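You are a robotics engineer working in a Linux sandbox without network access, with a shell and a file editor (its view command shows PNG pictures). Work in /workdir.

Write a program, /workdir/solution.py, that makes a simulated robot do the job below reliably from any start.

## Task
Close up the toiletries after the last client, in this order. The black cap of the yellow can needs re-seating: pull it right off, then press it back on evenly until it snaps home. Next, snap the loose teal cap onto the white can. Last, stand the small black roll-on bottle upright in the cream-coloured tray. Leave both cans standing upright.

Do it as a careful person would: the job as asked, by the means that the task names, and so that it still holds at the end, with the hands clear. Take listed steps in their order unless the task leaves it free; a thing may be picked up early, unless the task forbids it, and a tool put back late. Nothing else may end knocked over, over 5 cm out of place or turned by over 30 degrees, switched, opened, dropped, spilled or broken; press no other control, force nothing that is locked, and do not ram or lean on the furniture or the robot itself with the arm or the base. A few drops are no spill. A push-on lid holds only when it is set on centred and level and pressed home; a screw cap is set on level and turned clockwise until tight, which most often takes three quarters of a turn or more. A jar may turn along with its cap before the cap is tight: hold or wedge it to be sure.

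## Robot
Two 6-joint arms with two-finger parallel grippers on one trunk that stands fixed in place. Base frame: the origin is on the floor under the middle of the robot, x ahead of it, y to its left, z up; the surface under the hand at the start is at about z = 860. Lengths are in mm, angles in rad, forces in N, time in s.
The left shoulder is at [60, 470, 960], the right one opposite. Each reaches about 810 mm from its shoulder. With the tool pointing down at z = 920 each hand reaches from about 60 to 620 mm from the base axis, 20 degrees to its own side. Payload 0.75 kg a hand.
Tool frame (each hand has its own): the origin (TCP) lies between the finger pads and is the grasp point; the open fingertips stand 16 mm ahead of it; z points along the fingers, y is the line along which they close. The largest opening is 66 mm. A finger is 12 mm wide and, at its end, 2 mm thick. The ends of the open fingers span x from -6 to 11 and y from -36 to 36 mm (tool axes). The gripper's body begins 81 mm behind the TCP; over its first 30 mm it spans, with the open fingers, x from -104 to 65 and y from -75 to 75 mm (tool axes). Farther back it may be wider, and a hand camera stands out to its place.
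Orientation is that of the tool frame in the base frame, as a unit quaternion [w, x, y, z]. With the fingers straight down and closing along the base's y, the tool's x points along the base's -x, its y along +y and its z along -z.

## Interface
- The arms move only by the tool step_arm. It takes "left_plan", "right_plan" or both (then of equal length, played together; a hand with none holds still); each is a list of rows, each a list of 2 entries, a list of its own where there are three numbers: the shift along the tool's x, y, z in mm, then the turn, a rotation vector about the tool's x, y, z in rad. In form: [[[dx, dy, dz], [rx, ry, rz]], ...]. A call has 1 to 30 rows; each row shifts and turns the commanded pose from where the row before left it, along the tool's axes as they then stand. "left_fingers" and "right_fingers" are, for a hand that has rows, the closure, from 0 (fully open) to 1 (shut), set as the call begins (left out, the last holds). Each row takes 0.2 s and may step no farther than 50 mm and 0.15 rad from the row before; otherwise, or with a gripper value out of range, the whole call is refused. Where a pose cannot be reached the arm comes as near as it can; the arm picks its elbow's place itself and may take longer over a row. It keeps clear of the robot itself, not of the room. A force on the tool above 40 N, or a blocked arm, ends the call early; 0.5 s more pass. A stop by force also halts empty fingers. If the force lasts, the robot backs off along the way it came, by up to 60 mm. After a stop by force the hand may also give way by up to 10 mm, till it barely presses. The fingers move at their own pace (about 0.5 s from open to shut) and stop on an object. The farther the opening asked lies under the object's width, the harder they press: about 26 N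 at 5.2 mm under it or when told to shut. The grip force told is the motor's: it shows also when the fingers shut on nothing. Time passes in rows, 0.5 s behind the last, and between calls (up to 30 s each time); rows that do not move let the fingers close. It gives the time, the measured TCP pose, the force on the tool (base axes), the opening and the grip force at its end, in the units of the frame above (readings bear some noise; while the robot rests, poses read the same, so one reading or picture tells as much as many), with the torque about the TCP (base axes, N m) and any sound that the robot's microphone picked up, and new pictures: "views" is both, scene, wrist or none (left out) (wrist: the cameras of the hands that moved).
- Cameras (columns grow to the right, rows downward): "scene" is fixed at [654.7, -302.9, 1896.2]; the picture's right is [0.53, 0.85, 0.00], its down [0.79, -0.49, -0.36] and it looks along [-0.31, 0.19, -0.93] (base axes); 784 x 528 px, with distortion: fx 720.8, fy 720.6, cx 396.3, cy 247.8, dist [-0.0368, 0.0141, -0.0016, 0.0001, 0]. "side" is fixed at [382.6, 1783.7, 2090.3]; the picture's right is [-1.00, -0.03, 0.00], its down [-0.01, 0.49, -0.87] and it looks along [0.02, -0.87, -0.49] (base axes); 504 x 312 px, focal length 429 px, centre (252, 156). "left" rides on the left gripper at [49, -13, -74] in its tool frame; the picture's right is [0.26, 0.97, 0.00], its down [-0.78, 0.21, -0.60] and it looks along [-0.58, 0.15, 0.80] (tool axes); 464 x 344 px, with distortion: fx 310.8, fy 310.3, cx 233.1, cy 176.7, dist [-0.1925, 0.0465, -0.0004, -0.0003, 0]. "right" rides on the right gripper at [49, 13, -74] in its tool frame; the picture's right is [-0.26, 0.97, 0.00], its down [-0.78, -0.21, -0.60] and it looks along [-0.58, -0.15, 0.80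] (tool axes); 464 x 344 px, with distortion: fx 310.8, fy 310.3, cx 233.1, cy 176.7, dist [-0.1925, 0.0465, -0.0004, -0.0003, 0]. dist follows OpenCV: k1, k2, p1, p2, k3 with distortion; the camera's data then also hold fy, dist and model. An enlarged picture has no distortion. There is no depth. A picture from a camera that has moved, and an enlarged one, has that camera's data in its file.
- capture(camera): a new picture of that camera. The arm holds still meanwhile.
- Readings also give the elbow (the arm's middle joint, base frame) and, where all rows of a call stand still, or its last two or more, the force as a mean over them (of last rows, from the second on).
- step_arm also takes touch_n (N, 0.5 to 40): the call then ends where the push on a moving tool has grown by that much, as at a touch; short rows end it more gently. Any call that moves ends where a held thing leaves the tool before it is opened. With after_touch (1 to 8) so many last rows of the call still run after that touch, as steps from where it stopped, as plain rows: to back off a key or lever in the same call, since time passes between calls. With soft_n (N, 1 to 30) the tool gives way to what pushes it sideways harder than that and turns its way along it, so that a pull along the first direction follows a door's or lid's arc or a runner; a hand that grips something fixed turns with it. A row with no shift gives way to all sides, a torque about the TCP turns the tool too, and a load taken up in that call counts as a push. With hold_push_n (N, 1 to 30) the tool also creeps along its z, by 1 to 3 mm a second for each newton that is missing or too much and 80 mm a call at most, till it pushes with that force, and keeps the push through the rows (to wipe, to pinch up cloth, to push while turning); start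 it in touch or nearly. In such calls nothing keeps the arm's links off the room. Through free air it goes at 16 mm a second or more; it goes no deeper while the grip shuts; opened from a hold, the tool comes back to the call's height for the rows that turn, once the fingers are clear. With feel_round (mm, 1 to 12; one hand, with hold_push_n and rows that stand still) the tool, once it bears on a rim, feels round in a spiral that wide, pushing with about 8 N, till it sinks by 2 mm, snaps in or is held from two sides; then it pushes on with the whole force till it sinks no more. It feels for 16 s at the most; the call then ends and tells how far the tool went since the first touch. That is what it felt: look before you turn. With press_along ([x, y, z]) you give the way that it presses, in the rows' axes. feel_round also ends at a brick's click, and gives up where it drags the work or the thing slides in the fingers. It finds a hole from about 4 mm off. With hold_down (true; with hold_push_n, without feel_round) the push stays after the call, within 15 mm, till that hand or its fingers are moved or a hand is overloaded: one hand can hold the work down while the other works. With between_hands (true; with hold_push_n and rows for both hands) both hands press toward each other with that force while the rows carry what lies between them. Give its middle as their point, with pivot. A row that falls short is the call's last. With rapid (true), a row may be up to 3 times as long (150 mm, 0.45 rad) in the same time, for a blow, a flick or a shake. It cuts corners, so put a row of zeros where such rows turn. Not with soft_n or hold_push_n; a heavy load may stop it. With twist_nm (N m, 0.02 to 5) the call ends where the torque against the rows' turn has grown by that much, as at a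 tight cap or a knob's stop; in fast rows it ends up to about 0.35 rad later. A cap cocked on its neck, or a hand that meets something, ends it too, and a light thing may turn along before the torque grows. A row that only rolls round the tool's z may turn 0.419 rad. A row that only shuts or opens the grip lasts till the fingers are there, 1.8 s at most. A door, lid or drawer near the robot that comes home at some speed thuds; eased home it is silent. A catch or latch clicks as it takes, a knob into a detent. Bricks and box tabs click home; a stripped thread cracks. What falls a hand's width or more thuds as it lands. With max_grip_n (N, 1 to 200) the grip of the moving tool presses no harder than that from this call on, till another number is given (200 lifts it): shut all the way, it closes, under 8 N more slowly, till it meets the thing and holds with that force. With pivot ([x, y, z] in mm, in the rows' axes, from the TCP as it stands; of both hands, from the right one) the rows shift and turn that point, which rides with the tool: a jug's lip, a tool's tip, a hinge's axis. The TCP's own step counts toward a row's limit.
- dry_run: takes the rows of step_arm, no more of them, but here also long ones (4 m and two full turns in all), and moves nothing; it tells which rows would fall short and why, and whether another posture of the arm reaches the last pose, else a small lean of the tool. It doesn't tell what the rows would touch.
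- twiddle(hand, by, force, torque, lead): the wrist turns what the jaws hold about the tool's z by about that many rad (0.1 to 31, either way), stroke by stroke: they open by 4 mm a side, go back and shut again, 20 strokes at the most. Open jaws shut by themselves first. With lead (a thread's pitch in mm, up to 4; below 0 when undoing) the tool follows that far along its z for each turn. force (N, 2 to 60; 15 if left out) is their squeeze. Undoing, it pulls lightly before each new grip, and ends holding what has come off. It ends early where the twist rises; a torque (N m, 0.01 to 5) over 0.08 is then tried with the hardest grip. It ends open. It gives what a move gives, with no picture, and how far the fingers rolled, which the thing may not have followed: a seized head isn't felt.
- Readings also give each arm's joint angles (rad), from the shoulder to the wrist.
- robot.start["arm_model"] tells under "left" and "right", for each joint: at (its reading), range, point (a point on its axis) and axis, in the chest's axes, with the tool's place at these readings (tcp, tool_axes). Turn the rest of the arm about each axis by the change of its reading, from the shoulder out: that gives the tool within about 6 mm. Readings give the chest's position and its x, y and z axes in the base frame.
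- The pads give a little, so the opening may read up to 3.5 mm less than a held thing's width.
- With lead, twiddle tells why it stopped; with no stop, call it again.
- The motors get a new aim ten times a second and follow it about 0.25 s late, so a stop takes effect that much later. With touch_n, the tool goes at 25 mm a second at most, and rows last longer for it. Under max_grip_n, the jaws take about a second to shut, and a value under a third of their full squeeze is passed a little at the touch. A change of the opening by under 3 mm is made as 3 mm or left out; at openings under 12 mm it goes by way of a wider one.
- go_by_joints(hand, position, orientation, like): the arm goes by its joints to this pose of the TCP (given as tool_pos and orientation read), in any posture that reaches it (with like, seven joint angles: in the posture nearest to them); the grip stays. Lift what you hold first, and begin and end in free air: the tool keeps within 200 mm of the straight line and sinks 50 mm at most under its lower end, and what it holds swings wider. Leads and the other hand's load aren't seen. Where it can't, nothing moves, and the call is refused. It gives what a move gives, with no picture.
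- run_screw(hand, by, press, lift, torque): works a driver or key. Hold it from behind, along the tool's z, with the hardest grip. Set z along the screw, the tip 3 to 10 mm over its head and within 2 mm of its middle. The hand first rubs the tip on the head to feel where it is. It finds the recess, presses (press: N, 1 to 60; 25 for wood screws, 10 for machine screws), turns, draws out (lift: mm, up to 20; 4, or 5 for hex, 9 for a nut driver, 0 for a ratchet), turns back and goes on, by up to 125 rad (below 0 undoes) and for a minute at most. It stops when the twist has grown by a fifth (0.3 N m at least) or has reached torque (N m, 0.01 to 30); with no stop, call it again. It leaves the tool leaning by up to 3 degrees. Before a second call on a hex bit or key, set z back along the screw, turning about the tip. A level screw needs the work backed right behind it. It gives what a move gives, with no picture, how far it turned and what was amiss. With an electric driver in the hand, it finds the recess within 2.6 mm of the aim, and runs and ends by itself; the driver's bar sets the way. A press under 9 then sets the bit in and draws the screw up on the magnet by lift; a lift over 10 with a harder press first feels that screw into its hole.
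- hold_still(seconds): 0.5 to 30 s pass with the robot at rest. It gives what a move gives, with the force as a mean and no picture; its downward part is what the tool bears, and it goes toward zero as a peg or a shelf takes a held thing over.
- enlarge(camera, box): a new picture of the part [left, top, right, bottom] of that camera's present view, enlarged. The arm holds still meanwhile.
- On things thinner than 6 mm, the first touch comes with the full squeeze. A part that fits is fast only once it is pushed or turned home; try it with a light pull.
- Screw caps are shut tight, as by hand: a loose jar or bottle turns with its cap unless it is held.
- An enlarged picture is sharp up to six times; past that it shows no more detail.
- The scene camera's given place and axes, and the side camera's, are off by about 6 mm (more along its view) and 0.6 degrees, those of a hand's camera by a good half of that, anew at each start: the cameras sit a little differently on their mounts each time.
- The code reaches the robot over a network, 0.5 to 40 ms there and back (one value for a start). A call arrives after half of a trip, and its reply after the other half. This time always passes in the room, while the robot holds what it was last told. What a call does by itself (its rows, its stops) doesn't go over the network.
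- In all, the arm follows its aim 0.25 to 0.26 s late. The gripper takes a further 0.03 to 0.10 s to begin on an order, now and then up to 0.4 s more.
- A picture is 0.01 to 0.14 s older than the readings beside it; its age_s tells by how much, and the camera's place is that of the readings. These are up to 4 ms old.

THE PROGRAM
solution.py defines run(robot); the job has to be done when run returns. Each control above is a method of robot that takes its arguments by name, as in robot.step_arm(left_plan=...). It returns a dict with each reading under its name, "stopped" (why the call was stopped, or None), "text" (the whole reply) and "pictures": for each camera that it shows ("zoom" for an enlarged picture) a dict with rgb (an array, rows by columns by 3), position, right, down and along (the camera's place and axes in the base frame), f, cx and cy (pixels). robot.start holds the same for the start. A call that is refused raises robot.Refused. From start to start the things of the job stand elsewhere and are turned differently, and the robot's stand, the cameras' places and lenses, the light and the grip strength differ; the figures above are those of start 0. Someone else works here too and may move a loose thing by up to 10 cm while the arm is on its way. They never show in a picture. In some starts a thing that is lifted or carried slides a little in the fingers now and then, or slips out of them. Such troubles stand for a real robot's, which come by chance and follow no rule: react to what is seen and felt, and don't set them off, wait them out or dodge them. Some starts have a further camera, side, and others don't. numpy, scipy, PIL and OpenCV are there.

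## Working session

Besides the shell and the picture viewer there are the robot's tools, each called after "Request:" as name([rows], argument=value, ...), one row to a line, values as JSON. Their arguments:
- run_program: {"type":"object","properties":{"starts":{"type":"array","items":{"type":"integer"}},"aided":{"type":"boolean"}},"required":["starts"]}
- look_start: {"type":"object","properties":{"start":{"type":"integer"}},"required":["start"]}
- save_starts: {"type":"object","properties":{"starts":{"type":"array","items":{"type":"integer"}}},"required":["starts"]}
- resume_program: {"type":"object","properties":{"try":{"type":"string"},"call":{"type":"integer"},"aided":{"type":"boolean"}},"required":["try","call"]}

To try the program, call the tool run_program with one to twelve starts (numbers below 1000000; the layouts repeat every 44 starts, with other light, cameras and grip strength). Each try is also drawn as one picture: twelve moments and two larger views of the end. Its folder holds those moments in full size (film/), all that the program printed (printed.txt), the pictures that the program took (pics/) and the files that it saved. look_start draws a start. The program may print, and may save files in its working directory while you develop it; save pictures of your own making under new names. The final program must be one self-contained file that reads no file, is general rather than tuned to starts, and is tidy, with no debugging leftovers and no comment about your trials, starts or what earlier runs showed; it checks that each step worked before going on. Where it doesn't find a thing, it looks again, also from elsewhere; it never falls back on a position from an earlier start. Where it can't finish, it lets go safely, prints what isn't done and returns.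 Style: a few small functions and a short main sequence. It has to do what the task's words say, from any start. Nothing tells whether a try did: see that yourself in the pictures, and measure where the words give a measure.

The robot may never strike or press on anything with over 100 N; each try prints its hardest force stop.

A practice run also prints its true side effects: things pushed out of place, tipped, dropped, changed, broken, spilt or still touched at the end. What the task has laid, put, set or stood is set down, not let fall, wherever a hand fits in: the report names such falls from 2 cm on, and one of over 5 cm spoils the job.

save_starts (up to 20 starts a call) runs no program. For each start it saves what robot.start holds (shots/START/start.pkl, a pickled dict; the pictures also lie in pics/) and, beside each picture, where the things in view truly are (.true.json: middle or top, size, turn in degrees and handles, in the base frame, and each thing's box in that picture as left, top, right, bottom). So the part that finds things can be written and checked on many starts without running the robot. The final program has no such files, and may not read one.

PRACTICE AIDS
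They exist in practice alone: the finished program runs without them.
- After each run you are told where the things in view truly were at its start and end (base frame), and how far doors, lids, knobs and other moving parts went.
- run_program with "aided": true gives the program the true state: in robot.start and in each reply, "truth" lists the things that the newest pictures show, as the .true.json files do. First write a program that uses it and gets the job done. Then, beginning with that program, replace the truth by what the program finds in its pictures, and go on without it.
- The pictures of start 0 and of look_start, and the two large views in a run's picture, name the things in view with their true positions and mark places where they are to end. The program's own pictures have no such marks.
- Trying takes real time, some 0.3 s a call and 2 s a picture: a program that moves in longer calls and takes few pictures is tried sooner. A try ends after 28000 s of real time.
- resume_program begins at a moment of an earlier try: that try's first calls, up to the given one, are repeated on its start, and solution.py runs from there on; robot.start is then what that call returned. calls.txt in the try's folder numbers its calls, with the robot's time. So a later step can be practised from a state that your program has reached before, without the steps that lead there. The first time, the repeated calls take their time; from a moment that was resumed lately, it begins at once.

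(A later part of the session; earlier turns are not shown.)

```bash
cd /workdir; cat dev/src/z_dev.py; cat dev/sum.py; cat dev/lg; cat dev/lib.py
```

```text
# ======== dev logging
import builtins, time, traceback, sys
np.set_printoptions(precision=1, suppress=True, linewidth=220)
_F = open('out.txt', 'w'); _N = [0, 0]; _TRUTH = {}; _REC = []
def log(*a): builtins.print(*a, file=_F); _F.flush()
def print(*a): builtins.print(*a); log('PRINT', *a)
_STD = ('clock', 'left_', 'right_', 'chest', 'left joints', 'right joints')
_NAMES = {'mousse can': 'Y', 'mousse cap': 'Bc', 'dry shampoo can': 'W', 'dry shampoo cap': 'Tc', 'roll on bottle': 'Ro', 'sorting tray': 'Tr'}
def _truth(r):
    o = []
    for t in r.get('truth') or []:
        if t['name'] in _NAMES and 'centre' in t:
            s = f"{_NAMES[t['name']]}({t['centre'][0]:.0f},{t['centre'][1]:.0f},z{t['foot_top_z'][0]:.0f},t{t['tilt']})"
            if _TRUTH.get(t['name']) != s: o.append(s)
            _TRUTH[t['name']] = s
    if o: log('      TRUE', *o)
class _Robot:
    def __init__(s, r): s.r = r; s.start = r.start; s.Refused = r.Refused; _truth(r.start)
    def __getattr__(s, name):
        def call(**kw):
            fr = [f.name for f in traceback.extract_stack()[:-1] if f.name not in ('play', '<module>', 'run', 'call')]
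            try: r = getattr(s.r, name)(**kw); _N[0] += 1
            except s.Refused as e: _N[0] += 1; log(f'{_N[0]:3d} REFUSED', name, e); raise
            _REC.append((_N[0], name, fr[-3:], kw, {k: v for k, v in r.items() if k != 'pictures'}))
            if name in ('capture', 'enlarge'):
                if 'heard' in r['text']: log('   (capture)', [l for l in r['text'].split('\n') if 'heard' in l])
                _truth(r); return r
            hs = [h for h in SHOULDER if h + '_plan' in kw or kw.get('hand') == h]
            x = [l[:200] for l in r['text'].split('\n') if not l.startswith(_STD + ('stops so far',))]
            log(f"{_N[0]:3d} {'.'.join(fr[-2:])[-22:]:22s} t={r['clock']:.0f}", *[f"{h[0]} {np.array(r[h+'_tool_pos'])} q5={r[h+'_joint angles'][5]:.2f} F={np.array(r[h+'_force']).round()} w={r[h+'_gripper_width']}" for h in hs], *x)
            return r
        return call
_locate = locate
def locate(view, sight, span, sway):
    s = _locate(view, sight, span, sway)
    im = cv2.resize(view.picture['rgb'][:, :, ::-1], None, fx=1.5, fy=1.5)
    cv2.drawContours(im, cv2.findContours(cv2.resize(view.free, None, fx=1.5, fy=1.5), cv2.RETR_LIST, cv2.CHAIN_APPROX_NONE)[0], -1, (255, 128, 0), 1)
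    for g, c in ((sight, (0, 0, 255)), (s, (0, 255, 0))):
        for p in view.project(model(g.thing, g.foot, g.axis, view.eye)[0])[::2 if g is sight else 1]: cv2.circle(im, (int(p[0] * 1.5), int(p[1] * 1.5)), 1, c, -1)
    cv2.putText(im, f'{_N[0]} {s.thing.name} {s.score:.2f}', (5, 505), 0, 0.8, (0, 255, 255), 2)
    cv2.imwrite(f'd{_N[1]:02d}.jpg', im)
    import pickle; pickle.dump((view.picture, view.beige, view.free, tuple(sight.thing), sight.foot, sight.axis, span, sway), open(f'v{_N[1]:02d}.pkl', 'wb'))
    log(f'      SEE d{_N[1]:02d} {s.thing.name} s={s.score:.2f} top={s.foot + s.axis * (s.thing.rings[-1][1] - 25)} d={s.foot - sight.foot + (s.axis - sight.axis) * (s.thing.rings[-1][1] - 25)} tilt={s.axis[:2] / DEG}'); _N[1] += 1
    return s
_confirm = Cell.confirm
def _c(self, view, camera, sight):
    r = _confirm(self, view, camera, sight)
    if 0.2 < sight.score < 0.4 or camera != 'scene': log(f'      CONFIRM {camera} {sight.thing.name} {sight.foot} {sight.score:.2f} {r}')
    return r
Cell.confirm = _c
_survey = Cell.survey
def _s(self, *a, **k):
    try: return _survey(self, *a, **k)
    finally: log('   SURVEY', *[f'{n}{"*" if len(s.thing.rings) == 5 and s.thing.rings[-1][1] > 190 else ""} {s.foot[:2].round()} {s.score:.2f} |' for n, s in self.seen.items()])
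Cell.survey = _s
_glide = Arm.glide
def _g(self, pose, *a, **k):
    _glide(self, pose, *a, **k); _F.seek(_F.tell() - 1); log(f' e={self.pose[0] - pose[0]} r={np.linalg.norm(turn_vector(self.pose[1].T @ pose[1])) / DEG:.1f}')
Arm.glide = _g
_jump = Arm.jump
def _j(self, pose, *a, **k):
    _jump(self, pose, *a, **k); _F.seek(_F.tell() - 1); log(f' e={self.pose[0] - pose[0]}')
Arm.jump = _j
def _fmt(x):
    if isinstance(x, Grip): return f'h{x.height:.0f}/y{x.yaw / DEG:.0f}/p{x.pitch / DEG:.0f}'
    if isinstance(x, Arm): return x.hand
    if isinstance(x, tuple): return '(' + ' '.join(map(_fmt, x)) + ')'
    return f'{x:.1f}' if isinstance(x, float) else str(x)
def _logged(f):
    def g(*a, **k):
        r = f(*a, **k)
        if not any(x.name == 'plan_move' for x in traceback.extract_stack()): log('   PLAN', f.__name__, _fmt(r))
        return r
    return g
plan_transfer, plan_pull, plan_slide = map(_logged, (plan_transfer, plan_pull, plan_slide))
_run = run
def run(robot):
    t0 = time.process_time()
    try: _run(_Robot(robot))
    except Exception as e:
        log(traceback.format_exc()); builtins.print('CRASH', repr(e))
    import pickle; pickle.dump(_REC, open('rec.pkl', 'wb'))
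    log('cpu', round(time.process_time() - t0))
import sys,glob,re
for f in sorted(glob.glob(f'/workdir/runs/{sys.argv[1]}_*/out.txt'),key=lambda f:int(re.search(r'start(\d+)',f)[1])):
    L=open(f).read().split('\n'); s=int(re.search(r'start(\d+)',f)[1]); n=0; o=[]; k=0; fmax=0
    for l in L:
        m=re.match(r'\s*(\d+) ',l)
        if m:
            n=int(m[1])
            for F in re.findall(r'F=\[(.*?)\]',l): fmax=max(fmax,sum(float(x)**2 for x in F.split())**.5)
            if 'seat.press' in l: k+=1
            if 'heard: snap' in l: o.append(f'snap@{k}'); k=0
            elif 'press.relax' in l and k: o.append(f'NOSNAP@{n}'); k=0
            for w in ('thud','left the tool','stopped in','short by','REFUSED'):
                if w in l: o.append(f'{w}@{n}')
        if l.startswith('PRINT Set'): o.append(f'[{n}:{l[15:50]}]')
        if 'CONFIRM' in l and 'False' in l: o.append('unconf')
        m=re.search(r'SEE d(\d+) (\w+).* s=([\d.]+) .* d=\[(.*?)\]',l)
        if m and float(m[3])<0.48: o.append(f'low:d{m[1]}{m[2][0]}{m[3]}')
    print(s,f'L{s%44}',f'F{fmax:.0f}',*o)
#!/bin/bash
# lg run from to : log between call numbers, without joint noise
awk -v a=$2 -v b=$3 '{ if ($1 ~ /^[0-9]+$/) n=$1; if (n>=a && n<=b) print }' runs/$1/out.txt | sed 's/_[gj]\.//; s/  */ /g; s/\[ /[/g; s/ \]/]/g; s/\. / /g; s/\.\]/]/g' | cut -c1-230
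import sys,time,types,pickle,glob,os,re
sys.path.insert(0,'/workdir/dev')
exec(''.join(open('/workdir/dev/src/'+f).read() for f in ('a_geo.py','b_vis.py','c_arm.py','d_plan.py','e_job.py')))
np.set_printoptions(precision=1,suppress=True,linewidth=200)
THINGS=[YELLOW_CAN,YELLOW_OPEN,WHITE_CAN,WHITE_OPEN,BLACK_CAP,TEAL_CAP,ROLL_ON,TRAY]
def load(f):
    pic,beige,free,th,foot,axis,span,sway=pickle.load(open(f,'rb'))
    v=View(pic,beige); v.free=free
    thing=min((t for t in THINGS if t.name==th[0]),key=lambda t:abs(t.rings[-1][1]-th[1][-1][1]) if t.rings else 0)
    return v,Sight(0,thing,foot,axis),span,sway
def draw(view,sights,txt='',z=1.5):
    im=cv2.resize(view.picture['rgb'][:,:,::-1],None,fx=z,fy=z)
    for g,c in zip(sights,((0,255,0),(0,0,255),(255,0,255),(255,255,0))):
        for p in view.project(model(g.thing,g.foot,g.axis,view.eye)[0]): cv2.circle(im,(int(p[0]*z),int(p[1]*z)),1,c,-1)
    cv2.putText(im,txt,(5,im.shape[0]-10),0,0.5*z,(0,255,255),2); return im
def top(s): return s.foot+s.axis*(s.thing.rings[-1][1]-25)
```

```bash
cd /workdir; ls runs | tail -15; grep -v CONFIRM runs/024_start68/out.txt | grep -n "PLAN\|PRINT\|TRUE\|left the tool" | tail -30 | cut -c1-250; ls runs/024_start68 | head -20
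```

```text
023_start36
023_start41
023_start7
024_start45
024_start58
024_start64
024_start65
024_start66
024_start67
024_start68
024_start69
024_start70
024_start72
024_start85
024_start86
1:      TRUE Y(460,-141,z860,t0) W(573,56,z860,t0) Ro(316,-445,z860,t0) Bc(460,-141,z1011,t0) Tr(464,-287,z860,t0) Tc(440,180,z860,t0)
5:   PLAN plan_pull (29.0 (left h100/y-55/p6 h176/y39/p42))
17:      TRUE Y(460,-142,z860,t0) Bc(460,-142,z1011,t0)
25:      TRUE Y(461,-142,z860,t0) Bc(461,-142,z1011,t0)
31:      TRUE Y(460,-142,z860,t0) Bc(462,-144,z1073,t0)
35:      TRUE Bc(461,-142,z1024,t0)
39:      TRUE Bc(459,-142,z1018,t1)
56:      TRUE Bc(460,-142,z1011,t0)
58:   PLAN plan_transfer (19.3 (left h25/y-25/p38 h25/y-37/p38))
77:      TRUE Tc(441,177,z880,t1)
82:      TRUE Tc(436,16,z1081,t6)
86:      TRUE Tc(572,56,z1078,t2)
90:      TRUE Tc(571,54,z1027,t1)
94:      TRUE Tc(573,56,z1017,t0)
109:   PLAN plan_transfer (26.6 (right h42/y8/p90 h42/y14/p90))
120:      TRUE Ro(317,-446,z873,t1)
123:      TRUE Ro(315,-447,z890,t1)
126:105 _j.jump                t=132 r [ 446.1 -334.6  989.5] q5=1.44 F=[17.  6.  3.] w=0.0 stopped (right hand): the held thing left the tool; the commanded pose is now the measured one
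127:PRINT Setback: the roll-on slipped in the fingers
133:      TRUE Ro(493,-316,z863,t90)
135:      TRUE Tc(573,56,z1011,t0)
150:PRINT Setback: the roll-on is not to be seen
166:PRINT Setback: the roll-on is not to be seen
182:PRINT Setback: the roll-on is not to be seen
198:PRINT Setback: the roll-on is not to be seen
214:PRINT Setback: the roll-on is not to be seen
230:PRINT Setback: the roll-on is not to be seen
246:PRINT Not done: standing the roll-on in the tray
calls.txt
d00.jpg
d01.jpg
d02.jpg
d03.jpg
d04.jpg
d05.jpg
d06.jpg
d07.jpg
d08.jpg
d09.jpg
d10.jpg
d11.jpg
d12.jpg
d13.jpg
d14.jpg
d15.jpg
d16.jpg
d17.jpg
d18.jpg
```

```bash
cd /workdir; grep -n "REFUSED" runs/024_start72/out.txt | head -5 | cut -c1-300; python3 dev/sum.py 024 | sed 's/unconf//g; s/  */ /g' | cut -c1-300
```

```text
75: 65 REFUSED go_by_joints it found no way there; nothing moved
78: 67 REFUSED go_by_joints it found no way there; nothing moved
81: 69 REFUSED go_by_joints it found no way there; nothing moved
84: 71 REFUSED go_by_joints it found no way there; nothing moved
45 L1 F29 REFUSED@5 snap@3 snap@4
58 L14 F27 snap@4 snap@4
64 L20 F35 snap@3 snap@4
65 L21 F29 snap@4 snap@3
66 L22 F29 snap@4 snap@3 low:d30r0.47
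67 L23 F28 snap@3 snap@3
68 L24 F34 snap@2 snap@4 left the tool@105 [105:the roll-on slipped in the fingers] [141:the roll-on is not to be seen] [172:the roll-on is not to be seen] [203:the roll-on is not to be seen] [234:the roll-on is not to be seen] [265:the roll-on is not to be seen] [296:the roll-on is not to be seen] 
69 L25 F29 snap@5 snap@2
70 L26 F29 snap@3 snap@4
72 L28 F29 snap@3 REFUSED@65 short by@66 [66:a pose was out of reach] REFUSED@67 short by@68 [68:a pose was out of reach] REFUSED@69 short by@70 [70:a pose was out of reach] REFUSED@71 short by@72 [72:a pose was out of reach]
85 L41 F33 snap@3 snap@3
86 L42 F30 snap@3 snap@4
```

```bash
cd /workdir; dev/lg 024_start68 86 110 | grep -v CONFIRM; cat runs/024_start68/printed.txt | head -30; ls runs/024_start68/film; grep -l "left the tool" runs/*/out.txt; grep -il "slid\|slip" runs/*/printed.txt
```

```text
 86 release.fingers t=108 l [574.5 58.3 1030.3] q5=0.62 F=[0 0 -1] w=65.9
 87 glide t=110 l [528.8 89 1078.1] q5=0.64 F=[17 -14 3] w=65.9 e=[-1.9 -0.1 2.8] r=0.4
 88 jump t=111 l [528.2 87.1 1145.3] q5=0.88 F=[-17 16 -12] w=65.9 e=[-0.6 -1.9 -4.7]
 89 jump t=113 l [60 182.1 1148] q5=1.85 F=[0 -15 8] w=65.9 e=[-0 -2.9 -2]
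 SURVEY tray [491 -278] 0.75 | white can* [589 65] 0.66 | yellow can* [480 -132] 0.54 | roll-on [340 -430] 0.48 |
 PLAN plan_transfer (26.6 (right h42/y8/p90 h42/y14/p90))
 91 jump t=119 r [252.4 -441.3 1048.7] q5=1.57 F=[10 3 6] w=65.5 e=[1.4 1.2 -1.3]
 92 jump t=120 r [251.9 -442.1 933.4] q5=1.15 F=[-0 2 7] w=65.5 e=[0.9 0.4 1.4]
 SEE d25 roll-on s=0.68 top=[313.8 -440.4 921.6] d=[-26.3 -10.8 -1.4] tilt=[1.6 -3.7]
 94 glide t=122 r [269.9 -444.5 914.3] q5=1.07 F=[-10 0 -0] w=65.5 e=[1.2 0.9 1.7] r=0.5
 SEE d26 roll-on s=0.61 top=[315.8 -442.7 923.1] d=[2 -2.3 1.6] tilt=[1.4 -3.4]
 96 glide t=124 r [303.7 -443.6 904.3] q5=1.02 F=[-11 0 -0] w=65.5 e=[0.2 -0.5 0.1] r=0.4
 SEE d27 roll-on s=0.55 top=[316.6 -444 928.7] d=[0.8 -1.3 5.5] tilt=[1.4 -3.5]
 98 glide t=125 r [315.4 -443.5 907.7] q5=1.04 F=[-12 -1 -3] w=65.5 e=[-0.7 -0.8 0] r=0.2
 99 take.fingers t=126 r [316.3 -443.2 907.8] q5=1.04 F=[-10 -1 0] w=39.6
100 glide t=127 r [316.3 -442.8 920.9] q5=1.10 F=[3 -1 -12] w=39.6 e=[0 0.4 -4.9] r=0.8
 TRUE Ro(317,-446,z873,t1)
 SEE d28 roll-on s=0.69 top=[316.9 -443.9 936.3] d=[0 -0.3 -5.4] tilt=[1 -3]
102 glide t=128 r [315.4 -442.9 937.9] q5=1.17 F=[2 0 -12] w=39.6 e=[-0.9 -0.1 -1] r=0.2
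 TRUE Ro(315,-447,z890,t1)
 SEE d29 roll-on s=0.70 top=[316 -444 953.4] d=[-0.1 0 0.1] tilt=[1 -3.2]
104 glide t=130 r [316.1 -442.9 983] q5=1.33 F=[3 0 -11] w=39.6 e=[0.7 0 -0.2] r=0.0
105 jump t=132 r [446.1 -334.6 989.5] q5=1.44 F=[17 6 3] w=0.0 stopped (right hand): the held thing left the tool; the commanded pose is now the measured one
PRINT Setback: the roll-on slipped in the fingers
106 release.relax t=132 r [445.7 -335.3 995.7] q5=1.43 F=[14 6 0] w=0.0
107 release.fingers t=134 r [445.7 -335.4 996.5] q5=1.43 F=[6 3 -3] w=65.9
108 glide t=136 r [444.9 -342.8 1079.3] q5=1.65 F=[0 0 -8] w=65.9 e=[-3.7 -2.9 13] r=2.6
109 jump t=137 r [446.2 -342.6 1148.3] q5=1.91 F=[-18 -5 -14] w=65.9 e=[1.3 0.2 -1.7]
110 jump t=139 r [61.1 -182.4 1147.4] q5=1.85 F=[1 14 11] w=65.9 e=[1.1 2.6 -2.6]
 TRUE Ro(493,-316,z863,t90)
Setback: the roll-on slipped in the fingers
Setback: the roll-on is not to be seen
Setback: the roll-on is not to be seen
Setback: the roll-on is not to be seen
Setback: the roll-on is not to be seen
Setback: the roll-on is not to be seen
Setback: the roll-on is not to be seen
Not done: standing the roll-on in the tray
00_0s.png
01_24s.png
02_46s.png
03_69s.png
04_93s.png
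05_113s.png
06_139s.png
07_168s.png
08_208s.png
09_253s.png
10_285s.png
11_343s.png
runs/015_start19/out.txt
runs/015_start2/out.txt
runs/016_start6/out.txt
runs/024_start68/out.txt
runs/015_start19/printed.txt
runs/015_start2/printed.txt
runs/016_start6/printed.txt
runs/024_start68/printed.txt
```

```bash
cd /workdir; dev/lg 024_start72 55 70 | grep -v CONFIRM
```

```text
 55 press.relax t=93 r [388.4 -121 1033.6] q5=0.57 F=[-2 -0 -3] w=54.4
 56 release.relax t=94 r [388.4 -121 1033.6] q5=0.57 F=[-2 -1 -3] w=54.4
 57 release.fingers t=95 r [389 -120.5 1034.3] q5=0.57 F=[7 3 2] w=66.0
 58 glide t=97 r [367.3 -167.7 1082.4] q5=0.73 F=[12 9 3] w=66.0 e=[-0.2 1 2.1] r=0.5
 59 jump t=98 r [366.9 -168.5 1149.5] q5=0.92 F=[-2 1 -9] w=66.0 e=[-0.4 -0.8 -0.5]
 60 jump t=100 r [60.9 -184.2 1148.7] q5=1.85 F=[1 -12 -12] w=66.0 e=[0.9 0.8 -1.3]
 61 release.relax t=100 l [385.3 -117.3 962.3] q5=-0.92 F=[1 -8 -3] w=48.3
 62 release.fingers t=102 l [385.5 -117.4 962.9] q5=-0.92 F=[2 -10 -3] w=66.0
 63 glide t=104 l [322.7 -92.7 981.1] q5=-1.02 F=[5 -22 -5] w=66.0 e=[1.4 0.3 4.6] r=0.5
 64 jump t=105 l [321.9 -92.1 1148.8] q5=-1.06 F=[1 1 -8] w=66.0 e=[-0.8 0.6 -1.2]
 65 REFUSED go_by_joints it found no way there; nothing moved
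 66 jump t=108 l [174.4 -168.1 1247.7] q5=-0.09 F=[17 -18 -6] w=63.8 left hand out of reach, approached as far as the arm can: row 11 (row 11: the arm would meet the other arm; short by 18.0 mm and 0.087 rad)
PRINT Setback: a pose was out of reach
 67 REFUSED go_by_joints it found no way there; nothing moved
 68 jump t=108 l [173.7 -168 1247.7] q5=-0.08 F=[16 -17 -5] w=63.8 left hand out of reach, approached as far as the arm can: row 1 (row 1: the arm would meet the other arm; short by 23.0 mm and 0.087 rad)
PRINT Setback: a pose was out of reach
 69 REFUSED go_by_joints it found no way there; nothing moved
 70 jump t=109 l [173.6 -167.8 1247.7] q5=-0.08 F=[16 -17 -5] w=63.9 left hand out of reach, approached as far as the arm can: row 1 (row 1: the arm would meet the other arm; short by 25.0 mm and 0.105 rad)
PRINT Setback: a pose was out of reach
```

```bash
cd /workdir; for r in 015_start19 015_start2 016_start6; do echo == $r; n=$(grep -n "left the tool" runs/$r/out.txt | head -1 | cut -d: -f1); sed -n "$((n-8)),$((n+12))p" runs/$r/out.txt | cut -c1-210 | sed 's/  */ /g'; done
```

```text
== 015_start19
117 _g.glide t=153 l [ 477.1 94. 1057.3] q5=0.52 F=[ 5. -7. 14.] w=45.4 stops so far: 6, the hardest at 40 N e=[ 2.8 -1.7 10.9] r=1.6
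118 _g.glide t=154 l [ 476. 94.8 1057.2] q5=0.52 F=[ 10. -10. 22.] w=45.4 stops so far: 6, the hardest at 40 N e=[ 1.7 -0.9 10.8] r=2.0
119 _g.glide t=155 l [ 476. 95.2 1057.1] q5=0.52 F=[10. -8. 22.] w=45.4 stops so far: 6, the hardest at 40 N e=[ 1.7 -0.5 10.7] r=1.7
 TRUE Y(522,45,z956,t121) W(483,102,z860,t3)
 SEE d29 black cap s=0.32 top=[ 481.9 92.6 1063.2] d=[ 6.3 -3. 6.7] tilt=[-0.2 2.5]
 SEE d30 yellow can s=0.00 top=[ 468.3 97.9 1022.6] d=[-5.1 2.4 13.7] tilt=[1.4 1.9]
121 _g.glide t=156 l [ 475.9 93.9 1056.9] q5=0.48 F=[ 13. -14. 34.] w=45.4 stops so far: 6, the hardest at 40 N e=[ 1.6 -1.8 19.5] r=3.0
122 _g.glide t=157 l [ 469.5 100.2 1007.7] q5=0.52 F=[-2. 0. 7.] w=43.9 stops so far: 6, the hardest at 40 N e=[ -4.8 4.5 -29.7] r=4.4
123 _g.glide t=159 l [ 473.3 99.2 1030.9] q5=0.52 F=[-2. 2. -2.] w=0.0 heard: thud stops so far: 6, the hardest at 40 N stopped in row 3 (left hand): the held thing left the tool; the commanded
PRINT the black cap slipped out of the fingers
124 release.relax t=160 l [ 473.3 99.7 1030.7] q5=0.52 F=[ 4. -5. -2.] w=0.0 stops so far: 6, the hardest at 40 N
125 release.fingers t=161 l [ 473.2 100. 1030.9] q5=0.52 F=[ 4. -3. -3.] w=65.7 stops so far: 6, the hardest at 40 N
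126 _g.glide t=163 l [ 434.2 137.6 1082.6] q5=0.63 F=[ 12. -13. 2.] w=65.7 stops so far: 6, the hardest at 40 N e=[-2.3 2.7 3.4] r=0.2
127 _j.jump t=164 l [ 435.3 139.3 1149.7] q5=0.85 F=[ 1. -0. -8.] w=65.7 stops so far: 6, the hardest at 40 N e=[ 1.1 1.7 -0.3]
128 _j.jump t=166 l [ 60.8 217.6 1147.8] q5=1.86 F=[ 1. -12. 6.] w=65.7 stops so far: 6, the hardest at 40 N e=[ 0.8 -2.4 -2.2]
 TRUE Y(598,-30,z853,t90) W(344,154,z850,t90)
 SURVEY tray [ 384. -243.] 0.74 | yellow can [202. 459.] 0.28 | roll-on [ 310. -421.] 0.47 | black cap [657. -12.] 0.35 |
 PLAN transfer (-4.1 (left h25/y-39/p30 h25/y35/p30))
130 _j.jump t=174 l [ 588.2 44.3 1142.3] q5=0.76 F=[-20. 16. -9.] w=65.7 stops so far: 6, the hardest at 40 N e=[ 1.2 -0.6 -5.5]
131 _j.jump t=176 l [586.8 44.6 909.3] q5=0.04 F=[ 2. -2. 6.] w=65.7 stops so far: 6, the hardest at 40 N e=[-0.2 -0.3 -5.7]
 TRUE Y(619,-23,z851,t90) Bc(672,-6,z849,t90)
== 015_start2
103 _g.glide t=130 r [ 224. -497.2 919.1] q5=1.00 F=[-10. -1. -2.] w=65.5 e=[ 0.7 -0.4 1.5] r=0.7
 SEE d32 roll-on s=0.61 top=[ 264.2 -513.1 922.9] d=[-0.7 0.2 2.2] tilt=[-0.5 1.8]
105 _g.glide t=131 r [ 253.1 -508.8 908.9] q5=0.89 F=[-10. 4. -2.] w=65.5 e=[-0.1 0.4 -1. ] r=0.4
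 SEE d33 roll-on s=0.57 top=[ 263. -512.9 922.5] d=[-1.2 0.2 -0.3] tilt=[-0.5 1.8]
107 _g.glide t=132 r [ 264.4 -512.7 907.1] q5=0.87 F=[-11. 5. -1.] w=65.5 e=[ 1.3 0.7 -0.4] r=0.5
108 take.fingers t=134 r [ 265.8 -513.8 907.4] q5=0.86 F=[-9. 1. 1.] w=39.3
 TRUE Ro(263,-512,z860,t0)
 SEE d34 roll-on s=0.53 top=[ 265.3 -514. 921.5] d=[ 2.3 -1.1 -1. ] tilt=[-0.6 1.8]
110 _g.glide t=136 r [ 264.7 -514.1 969.3] q5=1.14 F=[-3. 2. -2.] w=23.5 stopped in row 5 (right hand): the held thing left the tool; the commanded pose is now the measured one
PRINT stopped in row 5 (right hand): the held thing left the tool; the commanded pose is now the measured one
111 _j.jump t=138 r [ 264.6 -514. 1149. ] q5=1.74 F=[ -7. -1. -11.] w=23.5 e=[-0.1 0.1 -1. ]
112 _j.jump t=140 r [ 60.1 -185.1 1149.5] q5=1.68 F=[ 2. -12. -10.] w=23.5 e=[ 0.1 1.3 -0.5]
 TRUE Ro(56,-187,z1047,t1)
 SURVEY tray [ 509. -332.] 0.77 | yellow can* [516. -86.] 0.58 | white can* [512. 37.] 0.54 |
 PLAN transfer (29.4 (right None h49/y17/p80))
114 _j.jump t=147 r [ 495.8 -314. 1142.9] q5=1.82 F=[19. 6. 14.] w=0.0 heard: thud stopped (right hand): the held thing left the tool; the commanded pose is now the measured one
PRINT the roll-on slipped out of the fingers
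115 release.relax t=148 r [ 495.3 -313.6 1143.7] q5=1.82 F=[ 0. -1. -8.] w=0.0
116 release.fingers t=150 r [ 494.7 -314. 1146.2] q5=1.83 F=[ 8. 3. -1.] w=65.8
117 _g.glide t=151 r [ 475.1 -320.1 1219.6] q5=2.20 F=[-3. -3. -1.] w=65.8 e=[-9. -2.9 4.3] r=2.9
118 _j.jump t=152 r [ 459.3 -325.6 1217. ] q5=2.02 F=[22. 8. 21.] w=65.8 e=[ 3. 1.3 -2.6]
== 016_start6
105 take.fingers t=129 r [ 484. -299.2 900.8] q5=1.09 F=[-11. -5. 0.] w=39.1
 TRUE Ro(484,-300,z860,t0)
 SEE d39 roll-on s=0.37 top=[ 480.9 -306.4 926.1] d=[-1.9 -4.4 0.2] tilt=[-0.6 -3. ]
 SEE d40 roll-on s=0.63 top=[ 484.7 -298.3 923.4] d=[ 1.9 3.7 -2.6] tilt=[-0.4 -1.8]
107 _g.glide t=130 r [ 484.3 -298.8 917.7] q5=1.15 F=[ -2. -0. -10.] w=39.1 e=[ 0.3 0.4 -1.1] r=0.4
 TRUE Ro(484,-299,z877,t0)
 SEE d41 roll-on s=0.55 top=[ 484.8 -298.6 940.4] d=[-0.2 -0.8 0.2] tilt=[ 0. -0.5]
 SEE d42 roll-on s=0.59 top=[ 485.1 -297.9 940.2] d=[ 0. -0. -0.] tilt=[-0.4 -1.7]
109 _g.glide t=133 r [ 485. -298.3 971.2] q5=1.30 F=[ 1. 0. -0.] w=0.0 stopped in row 4 (right hand): the held thing left the tool; the commanded pose is now the measured one
PRINT the roll-on slipped in the fingers
110 release.relax t=134 r [ 485.6 -298.3 971.6] q5=1.30 F=[ 6. 1. -5.] w=0.0
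111 release.fingers t=136 r [ 485.8 -297.6 972.7] q5=1.30 F=[ 4. 1. -6.] w=65.7
112 _g.glide t=137 r [ 485.2 -312.2 1050.5] q5=1.51 F=[-2. 0. -9.] w=65.7 e=[0. 1.7 9.7] r=1.5
113 _j.jump t=139 r [ 487. -312.6 1147.1] q5=1.88 F=[-24. -6. -17.] w=65.7 e=[ 1.8 -0.4 -2.9]
114 _j.jump t=141 r [ 61. -218. 1149.] q5=1.85 F=[ 2. 12. 10.] w=65.7 e=[ 1. 2. -1.]
 TRUE Ro(486,-300,z860,t0)
 SURVEY tray [ 476. -179.] 0.74 | roll-on [ 496. -312.] 0.57 | white can* [618. 163.] 0.55 | yellow can* [568. -14.] 0.47 |
 PLAN transfer (23.3 (right h38/y90/p80 h38/y55/p80))
116 _j.jump t=149 r [ 496.8 -401.3 1146.3] q5=2.00 F=[-25. -1. -18.] w=65.7 e=[ 1.2 0.3 -2.7]
117 _j.jump t=150 r [ 497. -402.7 924.7] q5=1.22 F=[20. 2. -0.] w=65.7 e=[ 1.4 -1.1 -3.3]
 SEE d43 roll-on s=0.65 top=[ 487.6 -293.4 922.1] d=[-8. 18.3 -0.9] tilt=[-0.2 -3.1]
```

```bash
cd /workdir; ls runs/024_start68 | grep -v "^d[0-9]\|^v[0-9]"; ls runs/024_start68/pics | sed -n '25,50p' | tr '\n' ' '; ls runs | tr '\n' ' '
```

```text
calls.txt
film
film.png
out.txt
pics
printed.txt
rec.pkl
solution.py
032_right.json 032_right.png 035_right.json 035_right.png 037_right.json 037_right.png 056_scene.json 056_scene.png 060_left.json 060_left.png 062_left.json 062_left.png 065_left.json 065_left.png 070_left.json 070_left.png 072_left.json 072_left.png 074_left.json 074_left.png 079_left.json 079_left.png 084_left.json 084_left.png 086_left.json 086_left.png 004_start0 005_start0 006_start0 007_start32 007_start6 008_start0 009_start0 010_start8 011_start2 012_start2 013_start2 014_start19 014_start2 014_start3 014_start8 015_start19 015_start2 015_start3 015_start8 016_start0 016_start1 016_start19 016_start2 016_start4 016_start5 016_start6 016_start8 017_start10 017_start11 017_start12 017_start13 017_start15 017_start16 017_start17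 017_start18 017_start7 017_start9 018_start17 019_start17 020_start12 022_start20 022_start23 022_start28 022_start42 022_start9 023_start1 023_start17 023_start20 023_start23 023_start28 023_start36 023_start41 023_start7 024_start45 024_start58 024_start64 024_start65 024_start66 024_start67 024_start68 024_start69 024_start70 024_start72 024_start85 024_start86 
```

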